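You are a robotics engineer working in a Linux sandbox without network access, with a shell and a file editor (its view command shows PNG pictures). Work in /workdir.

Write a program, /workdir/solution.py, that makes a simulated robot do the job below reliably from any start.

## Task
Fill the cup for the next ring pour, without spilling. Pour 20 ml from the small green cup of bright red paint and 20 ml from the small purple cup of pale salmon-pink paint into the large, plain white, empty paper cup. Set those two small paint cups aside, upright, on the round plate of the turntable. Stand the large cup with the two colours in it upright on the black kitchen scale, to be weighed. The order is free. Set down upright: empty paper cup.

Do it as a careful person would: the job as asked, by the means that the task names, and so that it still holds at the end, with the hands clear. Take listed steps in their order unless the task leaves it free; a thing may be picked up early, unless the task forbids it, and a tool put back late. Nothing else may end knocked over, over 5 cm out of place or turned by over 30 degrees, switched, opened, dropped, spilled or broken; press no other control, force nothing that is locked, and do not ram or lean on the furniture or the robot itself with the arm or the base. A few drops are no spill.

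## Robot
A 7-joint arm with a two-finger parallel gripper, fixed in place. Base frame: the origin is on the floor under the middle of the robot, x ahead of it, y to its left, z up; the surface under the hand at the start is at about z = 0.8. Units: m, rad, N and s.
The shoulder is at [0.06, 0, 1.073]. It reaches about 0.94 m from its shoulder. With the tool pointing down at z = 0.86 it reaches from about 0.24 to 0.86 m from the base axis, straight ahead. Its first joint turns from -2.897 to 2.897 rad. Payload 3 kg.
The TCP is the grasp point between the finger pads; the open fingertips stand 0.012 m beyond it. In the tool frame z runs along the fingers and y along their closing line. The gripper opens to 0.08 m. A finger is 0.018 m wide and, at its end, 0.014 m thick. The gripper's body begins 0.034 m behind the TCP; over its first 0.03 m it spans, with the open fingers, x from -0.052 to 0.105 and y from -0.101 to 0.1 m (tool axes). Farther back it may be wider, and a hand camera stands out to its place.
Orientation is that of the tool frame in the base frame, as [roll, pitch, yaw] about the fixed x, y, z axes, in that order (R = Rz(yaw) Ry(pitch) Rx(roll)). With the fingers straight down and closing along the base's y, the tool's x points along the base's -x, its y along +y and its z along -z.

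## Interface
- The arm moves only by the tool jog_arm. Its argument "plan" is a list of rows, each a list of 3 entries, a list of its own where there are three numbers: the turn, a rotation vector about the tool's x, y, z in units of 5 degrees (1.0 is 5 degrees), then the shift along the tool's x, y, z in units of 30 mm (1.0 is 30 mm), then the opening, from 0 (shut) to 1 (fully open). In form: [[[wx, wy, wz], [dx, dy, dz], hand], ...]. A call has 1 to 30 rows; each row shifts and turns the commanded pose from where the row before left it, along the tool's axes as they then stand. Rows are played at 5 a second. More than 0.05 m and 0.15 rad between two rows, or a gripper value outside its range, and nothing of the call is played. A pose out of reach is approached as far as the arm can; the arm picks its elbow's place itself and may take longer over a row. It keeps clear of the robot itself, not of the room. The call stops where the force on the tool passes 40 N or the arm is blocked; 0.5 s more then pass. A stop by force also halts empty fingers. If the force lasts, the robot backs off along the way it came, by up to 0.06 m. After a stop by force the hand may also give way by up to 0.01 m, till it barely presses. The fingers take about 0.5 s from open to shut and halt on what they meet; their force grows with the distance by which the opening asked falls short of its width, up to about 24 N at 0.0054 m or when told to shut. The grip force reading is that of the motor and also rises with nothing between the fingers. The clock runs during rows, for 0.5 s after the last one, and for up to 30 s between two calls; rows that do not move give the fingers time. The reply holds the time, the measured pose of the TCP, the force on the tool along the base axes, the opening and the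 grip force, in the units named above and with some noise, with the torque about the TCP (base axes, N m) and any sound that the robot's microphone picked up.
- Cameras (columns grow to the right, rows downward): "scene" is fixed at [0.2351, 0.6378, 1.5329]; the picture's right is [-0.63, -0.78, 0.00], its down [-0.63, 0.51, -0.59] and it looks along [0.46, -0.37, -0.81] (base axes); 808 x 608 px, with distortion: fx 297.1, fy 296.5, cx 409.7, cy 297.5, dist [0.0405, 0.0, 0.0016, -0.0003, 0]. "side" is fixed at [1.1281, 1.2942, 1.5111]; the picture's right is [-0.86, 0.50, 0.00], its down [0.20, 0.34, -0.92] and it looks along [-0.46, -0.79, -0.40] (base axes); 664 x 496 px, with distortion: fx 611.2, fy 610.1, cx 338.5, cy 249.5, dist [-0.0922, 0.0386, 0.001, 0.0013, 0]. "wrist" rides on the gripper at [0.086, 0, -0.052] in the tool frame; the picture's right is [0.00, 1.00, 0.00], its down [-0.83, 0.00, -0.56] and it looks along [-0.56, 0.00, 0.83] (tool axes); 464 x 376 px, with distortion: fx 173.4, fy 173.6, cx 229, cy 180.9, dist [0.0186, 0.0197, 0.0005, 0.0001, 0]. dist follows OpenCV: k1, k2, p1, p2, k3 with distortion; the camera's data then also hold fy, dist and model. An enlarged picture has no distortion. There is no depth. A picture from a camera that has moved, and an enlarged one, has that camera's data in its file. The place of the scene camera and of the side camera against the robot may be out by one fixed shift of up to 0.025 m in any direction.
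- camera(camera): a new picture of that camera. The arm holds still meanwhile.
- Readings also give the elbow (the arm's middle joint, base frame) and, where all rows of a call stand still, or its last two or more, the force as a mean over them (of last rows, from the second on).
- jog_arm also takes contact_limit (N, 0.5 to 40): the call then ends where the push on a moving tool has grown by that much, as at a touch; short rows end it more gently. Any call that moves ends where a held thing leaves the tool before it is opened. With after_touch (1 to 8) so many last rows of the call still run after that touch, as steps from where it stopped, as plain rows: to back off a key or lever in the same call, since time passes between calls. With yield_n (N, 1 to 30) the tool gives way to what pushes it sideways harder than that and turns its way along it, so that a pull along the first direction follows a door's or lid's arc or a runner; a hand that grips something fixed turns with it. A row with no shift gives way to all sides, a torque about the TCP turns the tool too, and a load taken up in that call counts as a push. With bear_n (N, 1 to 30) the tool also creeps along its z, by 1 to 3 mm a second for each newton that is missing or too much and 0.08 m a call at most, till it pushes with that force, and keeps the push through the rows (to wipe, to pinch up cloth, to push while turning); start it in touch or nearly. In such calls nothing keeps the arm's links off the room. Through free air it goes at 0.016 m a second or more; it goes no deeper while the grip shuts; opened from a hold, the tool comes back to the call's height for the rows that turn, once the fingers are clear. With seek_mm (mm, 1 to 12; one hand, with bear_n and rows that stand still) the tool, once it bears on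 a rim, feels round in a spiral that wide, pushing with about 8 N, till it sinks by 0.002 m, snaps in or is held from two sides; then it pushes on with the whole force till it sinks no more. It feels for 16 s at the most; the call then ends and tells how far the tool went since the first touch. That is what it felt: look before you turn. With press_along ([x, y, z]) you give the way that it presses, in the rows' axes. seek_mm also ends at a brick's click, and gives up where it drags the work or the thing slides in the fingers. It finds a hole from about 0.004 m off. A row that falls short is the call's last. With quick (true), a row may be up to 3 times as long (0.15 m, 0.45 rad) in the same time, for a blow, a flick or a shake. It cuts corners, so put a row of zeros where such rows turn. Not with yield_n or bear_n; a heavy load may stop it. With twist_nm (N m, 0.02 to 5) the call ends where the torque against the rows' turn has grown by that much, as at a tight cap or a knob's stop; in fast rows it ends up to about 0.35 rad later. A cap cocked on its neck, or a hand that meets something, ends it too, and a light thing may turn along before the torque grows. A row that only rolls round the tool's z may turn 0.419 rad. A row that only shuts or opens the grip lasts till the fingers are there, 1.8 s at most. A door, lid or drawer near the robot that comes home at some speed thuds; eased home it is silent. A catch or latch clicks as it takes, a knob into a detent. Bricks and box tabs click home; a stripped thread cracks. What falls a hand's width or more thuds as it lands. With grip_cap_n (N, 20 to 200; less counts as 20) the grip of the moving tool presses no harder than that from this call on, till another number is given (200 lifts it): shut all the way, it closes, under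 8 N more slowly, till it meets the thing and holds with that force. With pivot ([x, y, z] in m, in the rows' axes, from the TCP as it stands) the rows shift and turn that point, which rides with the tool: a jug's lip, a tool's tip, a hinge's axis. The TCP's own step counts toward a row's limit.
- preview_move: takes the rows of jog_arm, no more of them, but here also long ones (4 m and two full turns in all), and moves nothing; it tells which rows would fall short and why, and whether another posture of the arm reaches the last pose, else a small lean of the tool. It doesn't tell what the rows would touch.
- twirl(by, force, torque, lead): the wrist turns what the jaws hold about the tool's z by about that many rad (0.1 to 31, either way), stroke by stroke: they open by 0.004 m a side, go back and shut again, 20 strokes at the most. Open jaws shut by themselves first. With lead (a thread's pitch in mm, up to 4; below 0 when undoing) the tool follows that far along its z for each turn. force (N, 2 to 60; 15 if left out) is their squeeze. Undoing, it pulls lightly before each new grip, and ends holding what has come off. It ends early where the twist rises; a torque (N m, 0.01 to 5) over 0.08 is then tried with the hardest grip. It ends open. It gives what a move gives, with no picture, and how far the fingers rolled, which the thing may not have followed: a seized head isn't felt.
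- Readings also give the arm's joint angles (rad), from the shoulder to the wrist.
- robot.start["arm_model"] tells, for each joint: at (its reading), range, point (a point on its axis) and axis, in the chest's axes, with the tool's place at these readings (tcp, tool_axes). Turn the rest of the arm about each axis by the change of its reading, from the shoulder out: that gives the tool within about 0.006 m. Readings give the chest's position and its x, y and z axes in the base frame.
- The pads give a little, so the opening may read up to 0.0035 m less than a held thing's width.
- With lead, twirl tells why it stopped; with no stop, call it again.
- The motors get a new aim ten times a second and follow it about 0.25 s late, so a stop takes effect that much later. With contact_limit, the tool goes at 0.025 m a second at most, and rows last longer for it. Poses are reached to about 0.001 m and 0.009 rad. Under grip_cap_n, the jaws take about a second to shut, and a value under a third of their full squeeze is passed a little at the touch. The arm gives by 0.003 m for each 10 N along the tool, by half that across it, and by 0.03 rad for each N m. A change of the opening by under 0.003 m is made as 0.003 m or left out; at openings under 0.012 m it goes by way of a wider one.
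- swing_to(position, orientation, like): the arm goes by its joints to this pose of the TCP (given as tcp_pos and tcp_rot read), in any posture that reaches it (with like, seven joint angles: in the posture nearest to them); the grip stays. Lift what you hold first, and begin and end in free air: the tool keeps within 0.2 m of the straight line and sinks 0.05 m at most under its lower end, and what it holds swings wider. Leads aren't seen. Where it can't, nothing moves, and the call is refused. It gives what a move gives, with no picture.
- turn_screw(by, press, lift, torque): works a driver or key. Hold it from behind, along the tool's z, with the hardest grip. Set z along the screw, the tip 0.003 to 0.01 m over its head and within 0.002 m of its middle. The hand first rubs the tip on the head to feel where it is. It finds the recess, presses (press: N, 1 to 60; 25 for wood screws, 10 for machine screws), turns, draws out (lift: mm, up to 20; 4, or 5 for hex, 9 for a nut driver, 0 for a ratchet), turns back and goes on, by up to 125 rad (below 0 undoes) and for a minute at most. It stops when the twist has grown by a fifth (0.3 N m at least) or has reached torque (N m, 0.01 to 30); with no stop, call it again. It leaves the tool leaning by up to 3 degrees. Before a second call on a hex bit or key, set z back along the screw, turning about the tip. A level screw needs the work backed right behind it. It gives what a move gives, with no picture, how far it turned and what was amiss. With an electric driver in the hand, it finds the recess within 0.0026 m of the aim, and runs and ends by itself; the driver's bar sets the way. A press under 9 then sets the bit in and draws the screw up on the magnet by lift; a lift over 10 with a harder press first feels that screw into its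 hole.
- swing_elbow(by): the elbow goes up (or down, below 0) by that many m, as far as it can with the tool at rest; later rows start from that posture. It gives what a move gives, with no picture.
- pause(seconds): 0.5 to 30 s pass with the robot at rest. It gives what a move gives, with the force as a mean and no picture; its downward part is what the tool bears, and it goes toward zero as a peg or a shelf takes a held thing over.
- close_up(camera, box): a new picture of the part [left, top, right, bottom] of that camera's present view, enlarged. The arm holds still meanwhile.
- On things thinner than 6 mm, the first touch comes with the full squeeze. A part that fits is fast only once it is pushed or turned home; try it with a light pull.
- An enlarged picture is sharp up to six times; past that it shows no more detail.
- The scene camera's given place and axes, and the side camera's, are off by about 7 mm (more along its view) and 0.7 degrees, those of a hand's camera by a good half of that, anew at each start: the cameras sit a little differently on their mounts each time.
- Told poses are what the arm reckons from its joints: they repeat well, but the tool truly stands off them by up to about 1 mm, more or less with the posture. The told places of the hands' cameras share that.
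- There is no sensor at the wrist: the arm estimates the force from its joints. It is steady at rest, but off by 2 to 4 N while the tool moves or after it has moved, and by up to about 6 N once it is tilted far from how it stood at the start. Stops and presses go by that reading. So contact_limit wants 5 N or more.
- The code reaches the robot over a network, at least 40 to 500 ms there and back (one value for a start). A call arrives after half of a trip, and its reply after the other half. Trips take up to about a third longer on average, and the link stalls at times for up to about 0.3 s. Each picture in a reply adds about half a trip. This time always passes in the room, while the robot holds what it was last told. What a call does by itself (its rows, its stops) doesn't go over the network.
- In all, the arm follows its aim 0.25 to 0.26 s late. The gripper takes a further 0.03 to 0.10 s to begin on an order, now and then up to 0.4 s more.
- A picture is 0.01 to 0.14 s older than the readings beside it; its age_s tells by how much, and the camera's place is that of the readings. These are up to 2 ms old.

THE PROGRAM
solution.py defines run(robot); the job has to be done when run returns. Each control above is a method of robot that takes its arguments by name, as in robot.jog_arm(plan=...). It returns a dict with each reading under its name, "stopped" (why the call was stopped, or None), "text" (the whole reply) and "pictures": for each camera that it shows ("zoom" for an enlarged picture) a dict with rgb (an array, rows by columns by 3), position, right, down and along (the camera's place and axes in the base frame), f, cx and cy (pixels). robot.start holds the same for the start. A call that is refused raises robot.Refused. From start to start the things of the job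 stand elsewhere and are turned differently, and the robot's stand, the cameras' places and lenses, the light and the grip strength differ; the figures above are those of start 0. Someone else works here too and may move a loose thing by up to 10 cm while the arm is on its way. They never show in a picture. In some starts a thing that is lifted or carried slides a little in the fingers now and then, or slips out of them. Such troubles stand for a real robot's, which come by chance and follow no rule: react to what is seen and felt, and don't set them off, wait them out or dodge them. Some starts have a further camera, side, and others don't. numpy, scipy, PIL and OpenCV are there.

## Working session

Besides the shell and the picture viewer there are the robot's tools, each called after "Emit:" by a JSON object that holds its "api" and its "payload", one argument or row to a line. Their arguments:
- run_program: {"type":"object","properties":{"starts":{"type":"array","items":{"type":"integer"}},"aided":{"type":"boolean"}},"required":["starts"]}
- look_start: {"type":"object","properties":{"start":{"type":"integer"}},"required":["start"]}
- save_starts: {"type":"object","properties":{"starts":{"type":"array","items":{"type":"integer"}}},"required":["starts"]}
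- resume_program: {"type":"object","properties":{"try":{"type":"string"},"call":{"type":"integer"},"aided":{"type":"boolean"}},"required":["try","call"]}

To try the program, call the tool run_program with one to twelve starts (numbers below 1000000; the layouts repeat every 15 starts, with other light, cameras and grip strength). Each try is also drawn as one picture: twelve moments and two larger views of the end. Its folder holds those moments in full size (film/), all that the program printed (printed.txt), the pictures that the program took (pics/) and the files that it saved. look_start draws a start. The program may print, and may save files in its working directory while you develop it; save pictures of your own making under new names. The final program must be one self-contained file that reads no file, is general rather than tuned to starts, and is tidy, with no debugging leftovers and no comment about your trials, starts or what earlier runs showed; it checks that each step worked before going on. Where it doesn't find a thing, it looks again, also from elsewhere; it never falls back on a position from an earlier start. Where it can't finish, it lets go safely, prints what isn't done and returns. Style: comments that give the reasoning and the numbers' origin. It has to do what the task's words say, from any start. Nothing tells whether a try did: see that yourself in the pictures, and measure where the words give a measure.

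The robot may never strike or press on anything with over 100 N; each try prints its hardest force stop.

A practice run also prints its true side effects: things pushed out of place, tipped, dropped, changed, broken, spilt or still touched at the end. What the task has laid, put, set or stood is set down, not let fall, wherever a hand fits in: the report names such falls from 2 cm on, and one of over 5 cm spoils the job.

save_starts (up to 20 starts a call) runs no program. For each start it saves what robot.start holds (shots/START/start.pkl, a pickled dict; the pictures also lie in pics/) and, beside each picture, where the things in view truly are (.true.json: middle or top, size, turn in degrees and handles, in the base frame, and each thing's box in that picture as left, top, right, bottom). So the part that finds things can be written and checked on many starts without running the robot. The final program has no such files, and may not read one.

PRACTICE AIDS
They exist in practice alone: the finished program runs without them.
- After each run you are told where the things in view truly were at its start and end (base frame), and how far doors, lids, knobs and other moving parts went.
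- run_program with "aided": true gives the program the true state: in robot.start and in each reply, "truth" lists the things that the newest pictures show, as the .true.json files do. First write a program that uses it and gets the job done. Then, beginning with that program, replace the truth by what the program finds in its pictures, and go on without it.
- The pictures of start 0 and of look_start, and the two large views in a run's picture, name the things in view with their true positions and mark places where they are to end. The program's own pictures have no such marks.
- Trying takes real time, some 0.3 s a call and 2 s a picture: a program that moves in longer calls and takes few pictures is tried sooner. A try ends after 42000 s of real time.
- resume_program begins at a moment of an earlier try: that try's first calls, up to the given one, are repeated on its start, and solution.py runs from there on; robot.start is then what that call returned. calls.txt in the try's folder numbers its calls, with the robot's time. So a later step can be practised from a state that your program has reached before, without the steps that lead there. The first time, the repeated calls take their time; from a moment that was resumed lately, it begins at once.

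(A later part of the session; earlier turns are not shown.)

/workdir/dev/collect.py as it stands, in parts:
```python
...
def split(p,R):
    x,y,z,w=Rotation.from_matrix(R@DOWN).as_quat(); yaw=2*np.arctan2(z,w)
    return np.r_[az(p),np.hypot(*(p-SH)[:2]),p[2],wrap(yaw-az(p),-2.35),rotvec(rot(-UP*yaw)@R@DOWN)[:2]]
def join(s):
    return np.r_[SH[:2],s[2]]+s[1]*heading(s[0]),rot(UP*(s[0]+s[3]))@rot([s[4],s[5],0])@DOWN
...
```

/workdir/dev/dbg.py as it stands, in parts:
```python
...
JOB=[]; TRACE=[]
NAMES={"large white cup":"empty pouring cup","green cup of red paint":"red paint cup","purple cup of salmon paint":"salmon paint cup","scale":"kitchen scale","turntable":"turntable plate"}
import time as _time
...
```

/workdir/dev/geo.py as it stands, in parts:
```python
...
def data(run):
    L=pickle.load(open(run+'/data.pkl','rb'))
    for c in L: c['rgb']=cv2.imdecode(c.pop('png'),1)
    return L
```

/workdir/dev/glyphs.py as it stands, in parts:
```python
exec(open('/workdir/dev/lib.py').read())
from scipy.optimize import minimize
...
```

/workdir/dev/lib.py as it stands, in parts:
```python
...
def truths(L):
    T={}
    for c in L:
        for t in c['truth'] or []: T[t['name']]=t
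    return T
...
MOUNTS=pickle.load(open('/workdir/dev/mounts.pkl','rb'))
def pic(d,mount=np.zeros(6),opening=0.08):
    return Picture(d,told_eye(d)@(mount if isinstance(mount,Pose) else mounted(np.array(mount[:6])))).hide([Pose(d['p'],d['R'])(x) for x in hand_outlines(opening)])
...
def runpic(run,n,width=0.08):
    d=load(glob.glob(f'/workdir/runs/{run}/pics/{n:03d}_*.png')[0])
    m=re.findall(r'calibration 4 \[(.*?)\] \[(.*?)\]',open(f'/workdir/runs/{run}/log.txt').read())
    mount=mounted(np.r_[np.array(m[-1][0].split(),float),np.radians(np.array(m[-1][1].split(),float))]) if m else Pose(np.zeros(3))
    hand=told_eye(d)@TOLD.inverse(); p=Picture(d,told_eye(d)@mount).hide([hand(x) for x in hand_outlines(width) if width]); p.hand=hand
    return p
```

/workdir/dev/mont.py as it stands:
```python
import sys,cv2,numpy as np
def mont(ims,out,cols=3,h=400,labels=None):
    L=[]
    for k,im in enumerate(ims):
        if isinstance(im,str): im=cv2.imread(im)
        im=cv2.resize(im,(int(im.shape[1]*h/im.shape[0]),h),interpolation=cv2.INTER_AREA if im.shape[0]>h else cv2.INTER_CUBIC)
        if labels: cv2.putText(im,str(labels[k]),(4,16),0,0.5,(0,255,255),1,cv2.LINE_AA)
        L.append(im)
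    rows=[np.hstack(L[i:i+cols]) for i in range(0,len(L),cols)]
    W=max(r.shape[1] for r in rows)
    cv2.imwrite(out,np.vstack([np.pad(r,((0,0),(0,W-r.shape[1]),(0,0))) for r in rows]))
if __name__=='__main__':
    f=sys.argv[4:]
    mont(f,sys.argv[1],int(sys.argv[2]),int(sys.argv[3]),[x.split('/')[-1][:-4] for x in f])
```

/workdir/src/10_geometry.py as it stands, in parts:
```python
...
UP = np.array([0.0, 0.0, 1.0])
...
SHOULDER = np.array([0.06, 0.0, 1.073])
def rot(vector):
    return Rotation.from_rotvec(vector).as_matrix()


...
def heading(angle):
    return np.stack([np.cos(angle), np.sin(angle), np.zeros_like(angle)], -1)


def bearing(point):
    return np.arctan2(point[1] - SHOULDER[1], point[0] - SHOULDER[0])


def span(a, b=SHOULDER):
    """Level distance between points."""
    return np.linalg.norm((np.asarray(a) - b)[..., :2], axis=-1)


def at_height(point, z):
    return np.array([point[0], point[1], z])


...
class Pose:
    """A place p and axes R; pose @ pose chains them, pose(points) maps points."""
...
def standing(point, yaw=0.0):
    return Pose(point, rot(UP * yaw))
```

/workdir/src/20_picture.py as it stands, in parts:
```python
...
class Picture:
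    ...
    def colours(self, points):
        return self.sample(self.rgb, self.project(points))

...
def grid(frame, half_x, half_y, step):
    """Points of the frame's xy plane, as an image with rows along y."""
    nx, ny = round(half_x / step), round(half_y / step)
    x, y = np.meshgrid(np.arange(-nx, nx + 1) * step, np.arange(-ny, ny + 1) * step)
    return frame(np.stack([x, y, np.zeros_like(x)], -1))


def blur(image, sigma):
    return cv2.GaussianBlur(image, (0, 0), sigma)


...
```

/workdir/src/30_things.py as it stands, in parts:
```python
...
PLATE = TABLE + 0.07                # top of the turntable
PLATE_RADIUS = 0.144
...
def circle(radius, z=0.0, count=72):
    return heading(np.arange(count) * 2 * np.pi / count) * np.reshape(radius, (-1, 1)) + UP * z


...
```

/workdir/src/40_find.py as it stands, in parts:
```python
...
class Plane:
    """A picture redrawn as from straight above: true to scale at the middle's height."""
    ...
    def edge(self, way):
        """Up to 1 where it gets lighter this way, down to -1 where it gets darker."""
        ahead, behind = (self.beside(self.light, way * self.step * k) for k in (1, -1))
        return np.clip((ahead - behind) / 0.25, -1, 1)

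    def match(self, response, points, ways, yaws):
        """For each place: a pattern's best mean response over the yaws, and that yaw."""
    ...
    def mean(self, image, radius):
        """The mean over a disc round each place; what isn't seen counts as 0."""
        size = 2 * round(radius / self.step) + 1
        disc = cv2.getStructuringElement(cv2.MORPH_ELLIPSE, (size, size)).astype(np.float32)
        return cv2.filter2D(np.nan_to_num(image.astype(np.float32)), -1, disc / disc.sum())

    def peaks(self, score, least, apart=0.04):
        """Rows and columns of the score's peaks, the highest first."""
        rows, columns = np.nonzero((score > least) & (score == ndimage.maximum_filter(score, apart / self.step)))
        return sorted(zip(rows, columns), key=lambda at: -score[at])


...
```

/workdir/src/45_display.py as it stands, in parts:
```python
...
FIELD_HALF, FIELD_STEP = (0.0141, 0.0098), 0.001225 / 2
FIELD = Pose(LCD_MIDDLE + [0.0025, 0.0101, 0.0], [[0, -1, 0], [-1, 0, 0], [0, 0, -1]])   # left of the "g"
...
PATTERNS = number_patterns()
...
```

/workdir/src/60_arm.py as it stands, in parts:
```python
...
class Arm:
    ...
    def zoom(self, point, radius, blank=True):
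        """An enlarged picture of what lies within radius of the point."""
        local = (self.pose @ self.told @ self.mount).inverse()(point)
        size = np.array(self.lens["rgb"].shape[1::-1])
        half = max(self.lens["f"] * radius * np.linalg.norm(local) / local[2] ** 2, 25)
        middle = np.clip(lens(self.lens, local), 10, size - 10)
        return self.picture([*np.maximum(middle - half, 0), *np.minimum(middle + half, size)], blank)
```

View /workdir/v/a.png

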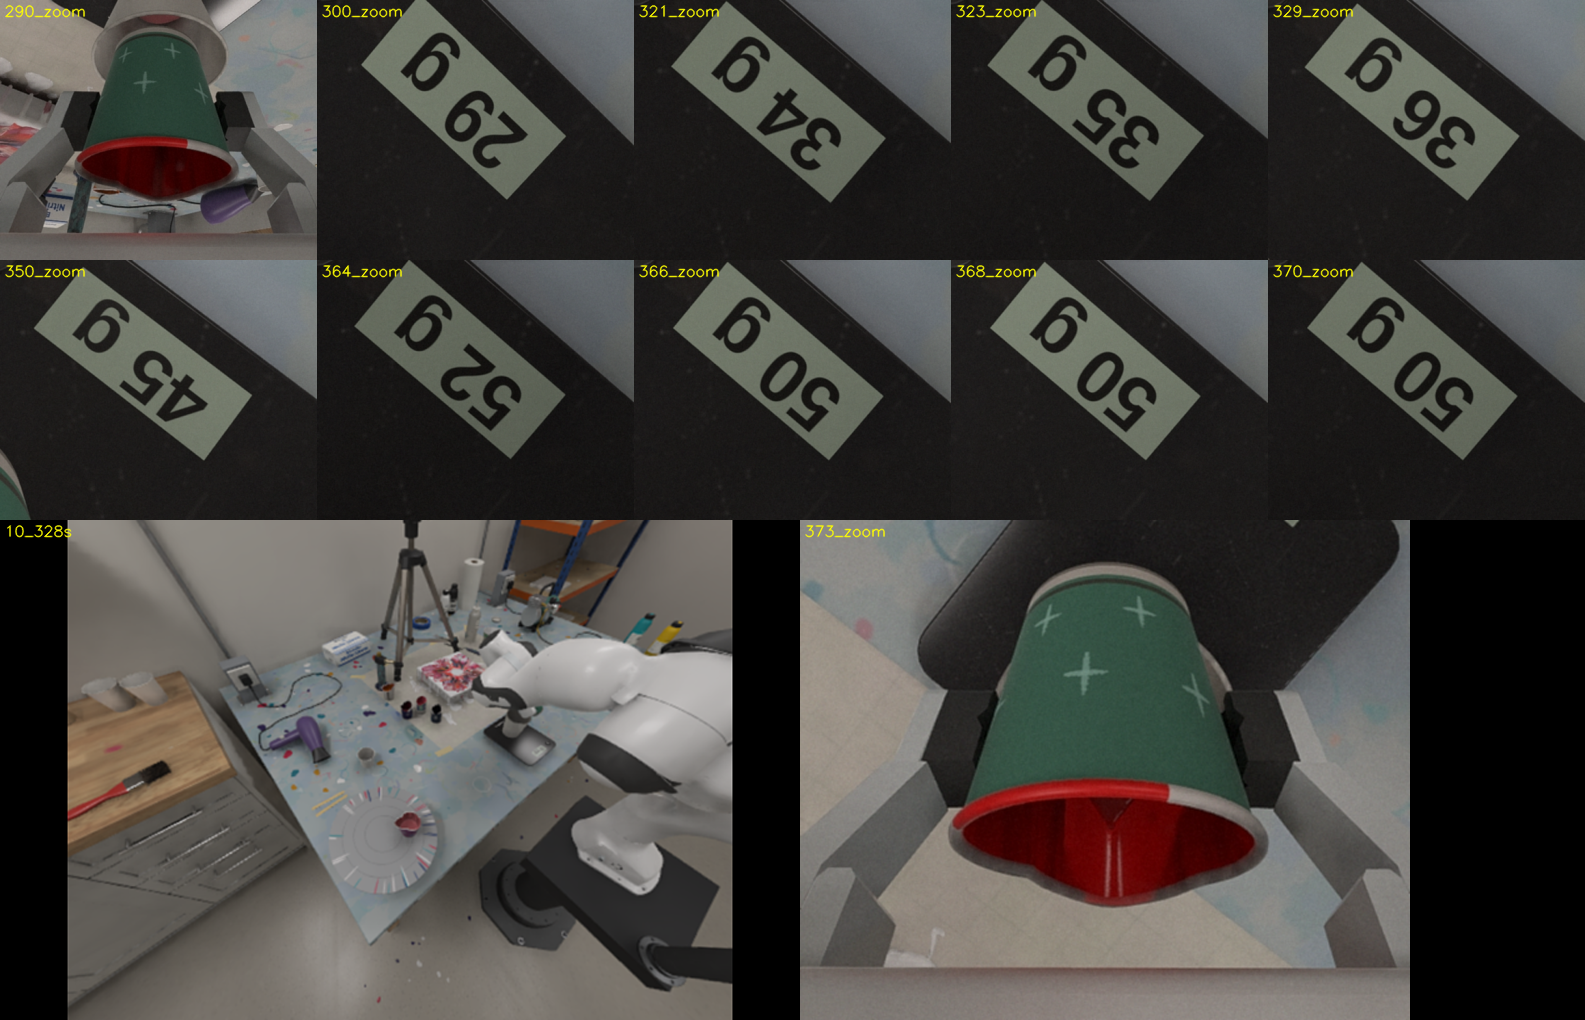

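```bash
cd /workdir && cat > /tmp/t1.py <<'E'
exec(open('/workdir/dev/lib.py').read())
run='015_start0'
scale=standing([0.4515,-0.0998,0.818],np.radians(-1))
out=[]
for f in sorted(glob.glob(f'runs/{run}/pics/*zoom.png')):
    n=int(f.split('/')[-1][:3])
    if not (293<n<372 or 100<n<185): continue
    p=runpic(run,n,0.05)
    grey=p.colours(grid(scale@FIELD,FIELD_HALF[0]+.004,FIELD_HALF[1]+.004,FIELD_STEP))[...,1]
    if np.isnan(grey).mean()>0.3: continue
    ink=-np.nan_to_num(grey,nan=np.nanmedian(grey))
    fits=np.array([cv2.matchTemplate(ink,q,cv2.TM_CCOEFF_NORMED).max() for q in PATTERNS]); s,b=np.argsort(fits)[-2:]
    out.append(f'{n}:{b}({fits[b]:.2f})/{s}({fits[b]-fits[s]:.3f})')
print(' '.join(out))
def parts(picture,middle,half):
    plane = Plane(picture, middle, half, 0.003)
    ways = circle(1.0); sideways = np.cross(UP, ways)
    change=lambda way: np.abs(plane.edge(way))
    mc=lambda radius, directions: plane.match(change, ways * radius, directions, [0.0])[0]
    streaks = blur(mc(0.9 * PLATE_RADIUS, sideways) - mc(0.9 * PLATE_RADIUS, ways), 1)
    smooth = 1 - plane.mean(np.maximum(change(ways[0]), change(ways[18])) > 0.25, 0.7 * PLATE_RADIUS)
    base=3*streaks+0.5*mc(PLATE_RADIUS,ways)
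    sc=base*np.minimum(smooth+0.2,1)**4
    return [(round(float(sc[at]),2),round(float(base[at]),2),round(float(smooth[at]),2),plane.points[at][:2].round(3).tolist()) for at in plane.peaks(sc,0.1,0.2)[:3]]
for n in (377,378,380,395,396,398,399): print(n,parts(runpic(run,n,0.05),np.array([0.449,0.53,PLATE]) if n<398 else np.array([.565,.075,PLATE]),0.3))
for s in range(12):
    L=data(f'runs/009_start{s}'); T=truths(L); c=np.array(T['turntable plate']['top'])
    r=[]
    for d in L:
        if d['tag']=='wide': r+=parts(pic(d),at_height(SHOULDER,PLATE)+heading(bearing(d['p']))*0.58,0.45)
    r.sort(reverse=True); good=[x for x in r if span(np.r_[x[3],0],c)<0.03]; bad=[x for x in r if span(np.r_[x[3],0],c)>0.03]
    z=[parts(pic(d,MOUNTS[s]),at_height(c,PLATE),0.26) for d in L if d['tag']=='turntable plate'][0]
    print(s,good[0][:3],bad[0][:3],'zoom',[x[:3] for x in z[:2]])
E
python3 /tmp/t1.py
```

```text
106:8(0.97)/6(0.080) 118:8(0.94)/6(0.075) 119:8(0.94)/6(0.078) 121:8(0.95)/6(0.089) 123:8(0.93)/6(0.078) 125:8(0.94)/6(0.086) 127:8(0.94)/6(0.087) 129:8(0.94)/6(0.086) 132:8(0.94)/6(0.072) 134:8(0.93)/6(0.069) 136:8(0.95)/6(0.087) 138:8(0.94)/6(0.091) 140:8(0.94)/6(0.081) 142:8(0.94)/6(0.090) 144:8(0.94)/6(0.071) 147:8(0.94)/6(0.084) 149:8(0.94)/6(0.083) 151:8(0.94)/6(0.080) 153:9(0.94)/0(0.094) 155:10(0.92)/19(0.082) 157:12(0.90)/13(0.092) 159:14(0.93)/24(0.207) 162:16(0.93)/10(0.082) 164:18(0.90)/16(0.059) 166:20(0.91)/26(0.082) 168:22(0.91)/23(0.085) 170:24(0.93)/34(0.123) 172:26(0.93)/20(0.077) 174:27(0.92)/37(0.119) 177:28(0.91)/26(0.066) 179:29(0.92)/20(0.071) 181:30(0.92)/80(0.068) 183:31(0.91)/81(0.075) 294:29(0.91)/20(0.066) 296:29(0.91)/20(0.070) 298:29(0.91)/20(0.062) 300:29(0.89)/20(0.054) 302:29(0.89)/20(0.063) 304:29(0.91)/20(0.065) 306:29(0.92)/20(0.066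) 308:29(0.92)/20(0.068) 310:29(0.90)/20(0.062) 313:29(0.92)/20(0.065) 315:29(0.90)/20(0.066) 317:32(0.90)/82(0.071) 319:33(0.89)/83(0.068) 321:34(0.92)/84(0.073) 323:35(0.91)/85(0.064) 325:32(0.91)/82(0.073) 327:36(0.92)/86(0.065) 329:36(0.91)/86(0.066) 331:37(0.91)/87(0.076) 333:38(0.92)/36(0.059) 335:39(0.91)/89(0.063) 337:40(0.90)/49(0.074) 339:40(0.92)/46(0.078) 341:41(0.93)/42(0.206) 343:42(0.92)/43(0.099) 346:44(0.94)/46(0.258) 348:45(0.91)/46(0.057) 350:45(0.93)/46(0.079) 352:46(0.92)/40(0.071) 354:47(0.91)/42(0.159) 356:48(0.90)/46(0.053) 358:50(0.88)/60(0.021) 360:51(0.92)/61(0.061) 362:52(0.88)/62(0.019) 364:52(0.91)/62(0.036) 366:50(0.91)/60(0.039) 368:50(0.91)/60(0.040) 370:50(0.91)/60(0.043)
377 [(0.75, 0.75, 0.86, [0.452, 0.533]), (0.19, 0.19, 0.84, [0.677, 0.428]), (0.16, 0.16, 0.84, [0.308, 0.539])]
378 [(0.74, 0.74, 0.86, [0.452, 0.533]), (0.19, 0.19, 0.96, [0.68, 0.29]), (0.17, 0.17, 0.84, [0.308, 0.539])]
380 [(0.21, 0.24, 0.77, [0.578, 0.413]), (0.16, 0.16, 0.81, [0.62, 0.299]), (0.14, 0.14, 1.0, [0.458, 0.536])]
395 [(0.78, 0.78, 0.85, [0.449, 0.533]), (0.21, 0.21, 0.85, [0.287, 0.515]), (0.16, 0.16, 0.88, [0.701, 0.551])]
396 [(0.77, 0.77, 0.85, [0.452, 0.533]), (0.2, 0.2, 0.84, [0.287, 0.512]), (0.17, 0.17, 0.9, [0.35, 0.353])]
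398 [(0.31, 0.31, 0.8, [0.586, 0.24]), (0.3, 0.3, 0.9, [0.559, 0.075]), (0.25, 0.25, 0.8, [0.619, -0.06])]
399 [(0.32, 0.33, 0.79, [0.589, 0.24]), (0.3, 0.3, 0.88, [0.559, 0.069]), (0.22, 0.22, 0.86, [0.739, -0.198])]
0 (0.65, 0.65, 1.0) (0.42, 0.42, 0.8) zoom [(0.88, 0.88, 0.99), (0.16, 0.16, 0.88)]
1 (0.61, 0.61, 0.97) (0.4, 0.4, 0.81) zoom [(0.96, 0.96, 0.99), (0.17, 0.19, 0.77)]
2 (0.55, 0.55, 1.0) (0.38, 0.38, 0.8) zoom [(0.94, 0.94, 0.99), (0.17, 0.17, 1.0)]
3 (0.46, 0.46, 1.0) (0.42, 0.53, 0.75) zoom [(0.78, 0.78, 1.0), (0.17, 0.18, 0.78)]
4 (0.53, 0.53, 1.0) (0.39, 0.39, 0.9) zoom [(0.87, 0.87, 1.0), (0.18, 0.21, 0.76)]
5 (0.72, 0.72, 1.0) (0.46, 0.46, 0.81) zoom [(0.95, 0.95, 0.98), (0.17, 0.17, 1.0)]
6 (0.67, 0.67, 1.0) (0.46, 0.46, 0.86) zoom [(0.93, 0.93, 0.99), (0.19, 0.19, 0.89)]
7 (0.64, 0.64, 0.98) (0.38, 0.38, 0.85) zoom [(0.93, 0.93, 0.97), (0.18, 0.18, 1.0)]
8 (0.58, 0.58, 0.98) (0.39, 0.39, 0.82) zoom [(0.98, 0.98, 0.97), (0.18, 0.18, 1.0)]
9 (0.6, 0.6, 1.0) (0.43, 0.43, 0.82) zoom [(0.94, 0.94, 0.99), (0.17, 0.17, 0.89)]
10 (0.71, 0.71, 1.0) (0.37, 0.37, 0.84) zoom [(0.96, 0.96, 0.98), (0.17, 0.17, 0.92)]
11 (0.66, 0.66, 1.0) (0.49, 0.52, 0.78) zoom [(0.84, 0.84, 0.97), (0.18, 0.18, 0.89)]
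```

```bash
cd /workdir && cat > /tmp/t2.py <<'E'
exec(open('/workdir/dev/lib.py').read())
run='015_start0'
scale=standing([0.4515,-0.0998,0.818],np.radians(-1))
from scipy.optimize import minimize
for n,g in [(106,8),(140,8),(164,18),(177,28),(300,29),(329,36),(348,45),(358,50),(362,52),(368,50)]:
    p=runpic(run,n,0.05)
    def f(x,g=g):
        F=scale@FIELD@Pose(np.zeros(3),rot([0,0,x[2]])@np.diag([1+x[0],1+x[1],1]))@Pose([x[3]*.01,x[4]*.01,0])
        grey=p.colours(grid(F,FIELD_HALF[0]+.004,FIELD_HALF[1]+.004,FIELD_STEP))[...,1]
        ink=-np.nan_to_num(blur(grey,abs(x[5])*10+.05),nan=np.nanmedian(grey))
        return -cv2.matchTemplate(ink,PATTERNS[g],cv2.TM_CCOEFF_NORMED).max()
    r=minimize(f,np.zeros(6),method='Nelder-Mead',options=dict(initial_simplex=np.r_[np.zeros((1,6)),np.eye(6)*.04],maxfev=500))
    print(n,g,round(-f(np.zeros(6)),3),round(-r.fun,3),r.x.round(3))
E
python3 /tmp/t2.py
```

```text
106 8 0.973 0.989 [-0.02  -0.036 -0.004  0.009  0.006  0.067]
140 8 0.941 0.986 [-0.014 -0.031 -0.    -0.005  0.022  0.083]
164 18 0.901 0.983 [-0.012 -0.034 -0.026  0.031  0.015  0.089]
177 28 0.912 0.983 [-0.019 -0.025 -0.016  0.016  0.021  0.089]
300 29 0.886 0.986 [-0.026 -0.028 -0.017  0.043  0.034  0.098]
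329 36 0.907 0.984 [-0.023 -0.027 -0.018  0.025  0.016  0.094]
348 45 0.915 0.983 [-0.002 -0.027 -0.014  0.017  0.023  0.086]
358 50 0.878 0.981 [-0.026 -0.032 -0.027 -0.024  0.027  0.088]
362 52 0.885 0.981 [-0.029 -0.032 -0.025  0.029  0.022  0.087]
368 50 0.908 0.981 [-0.024 -0.034 -0.027  0.001 -0.02   0.091]
```

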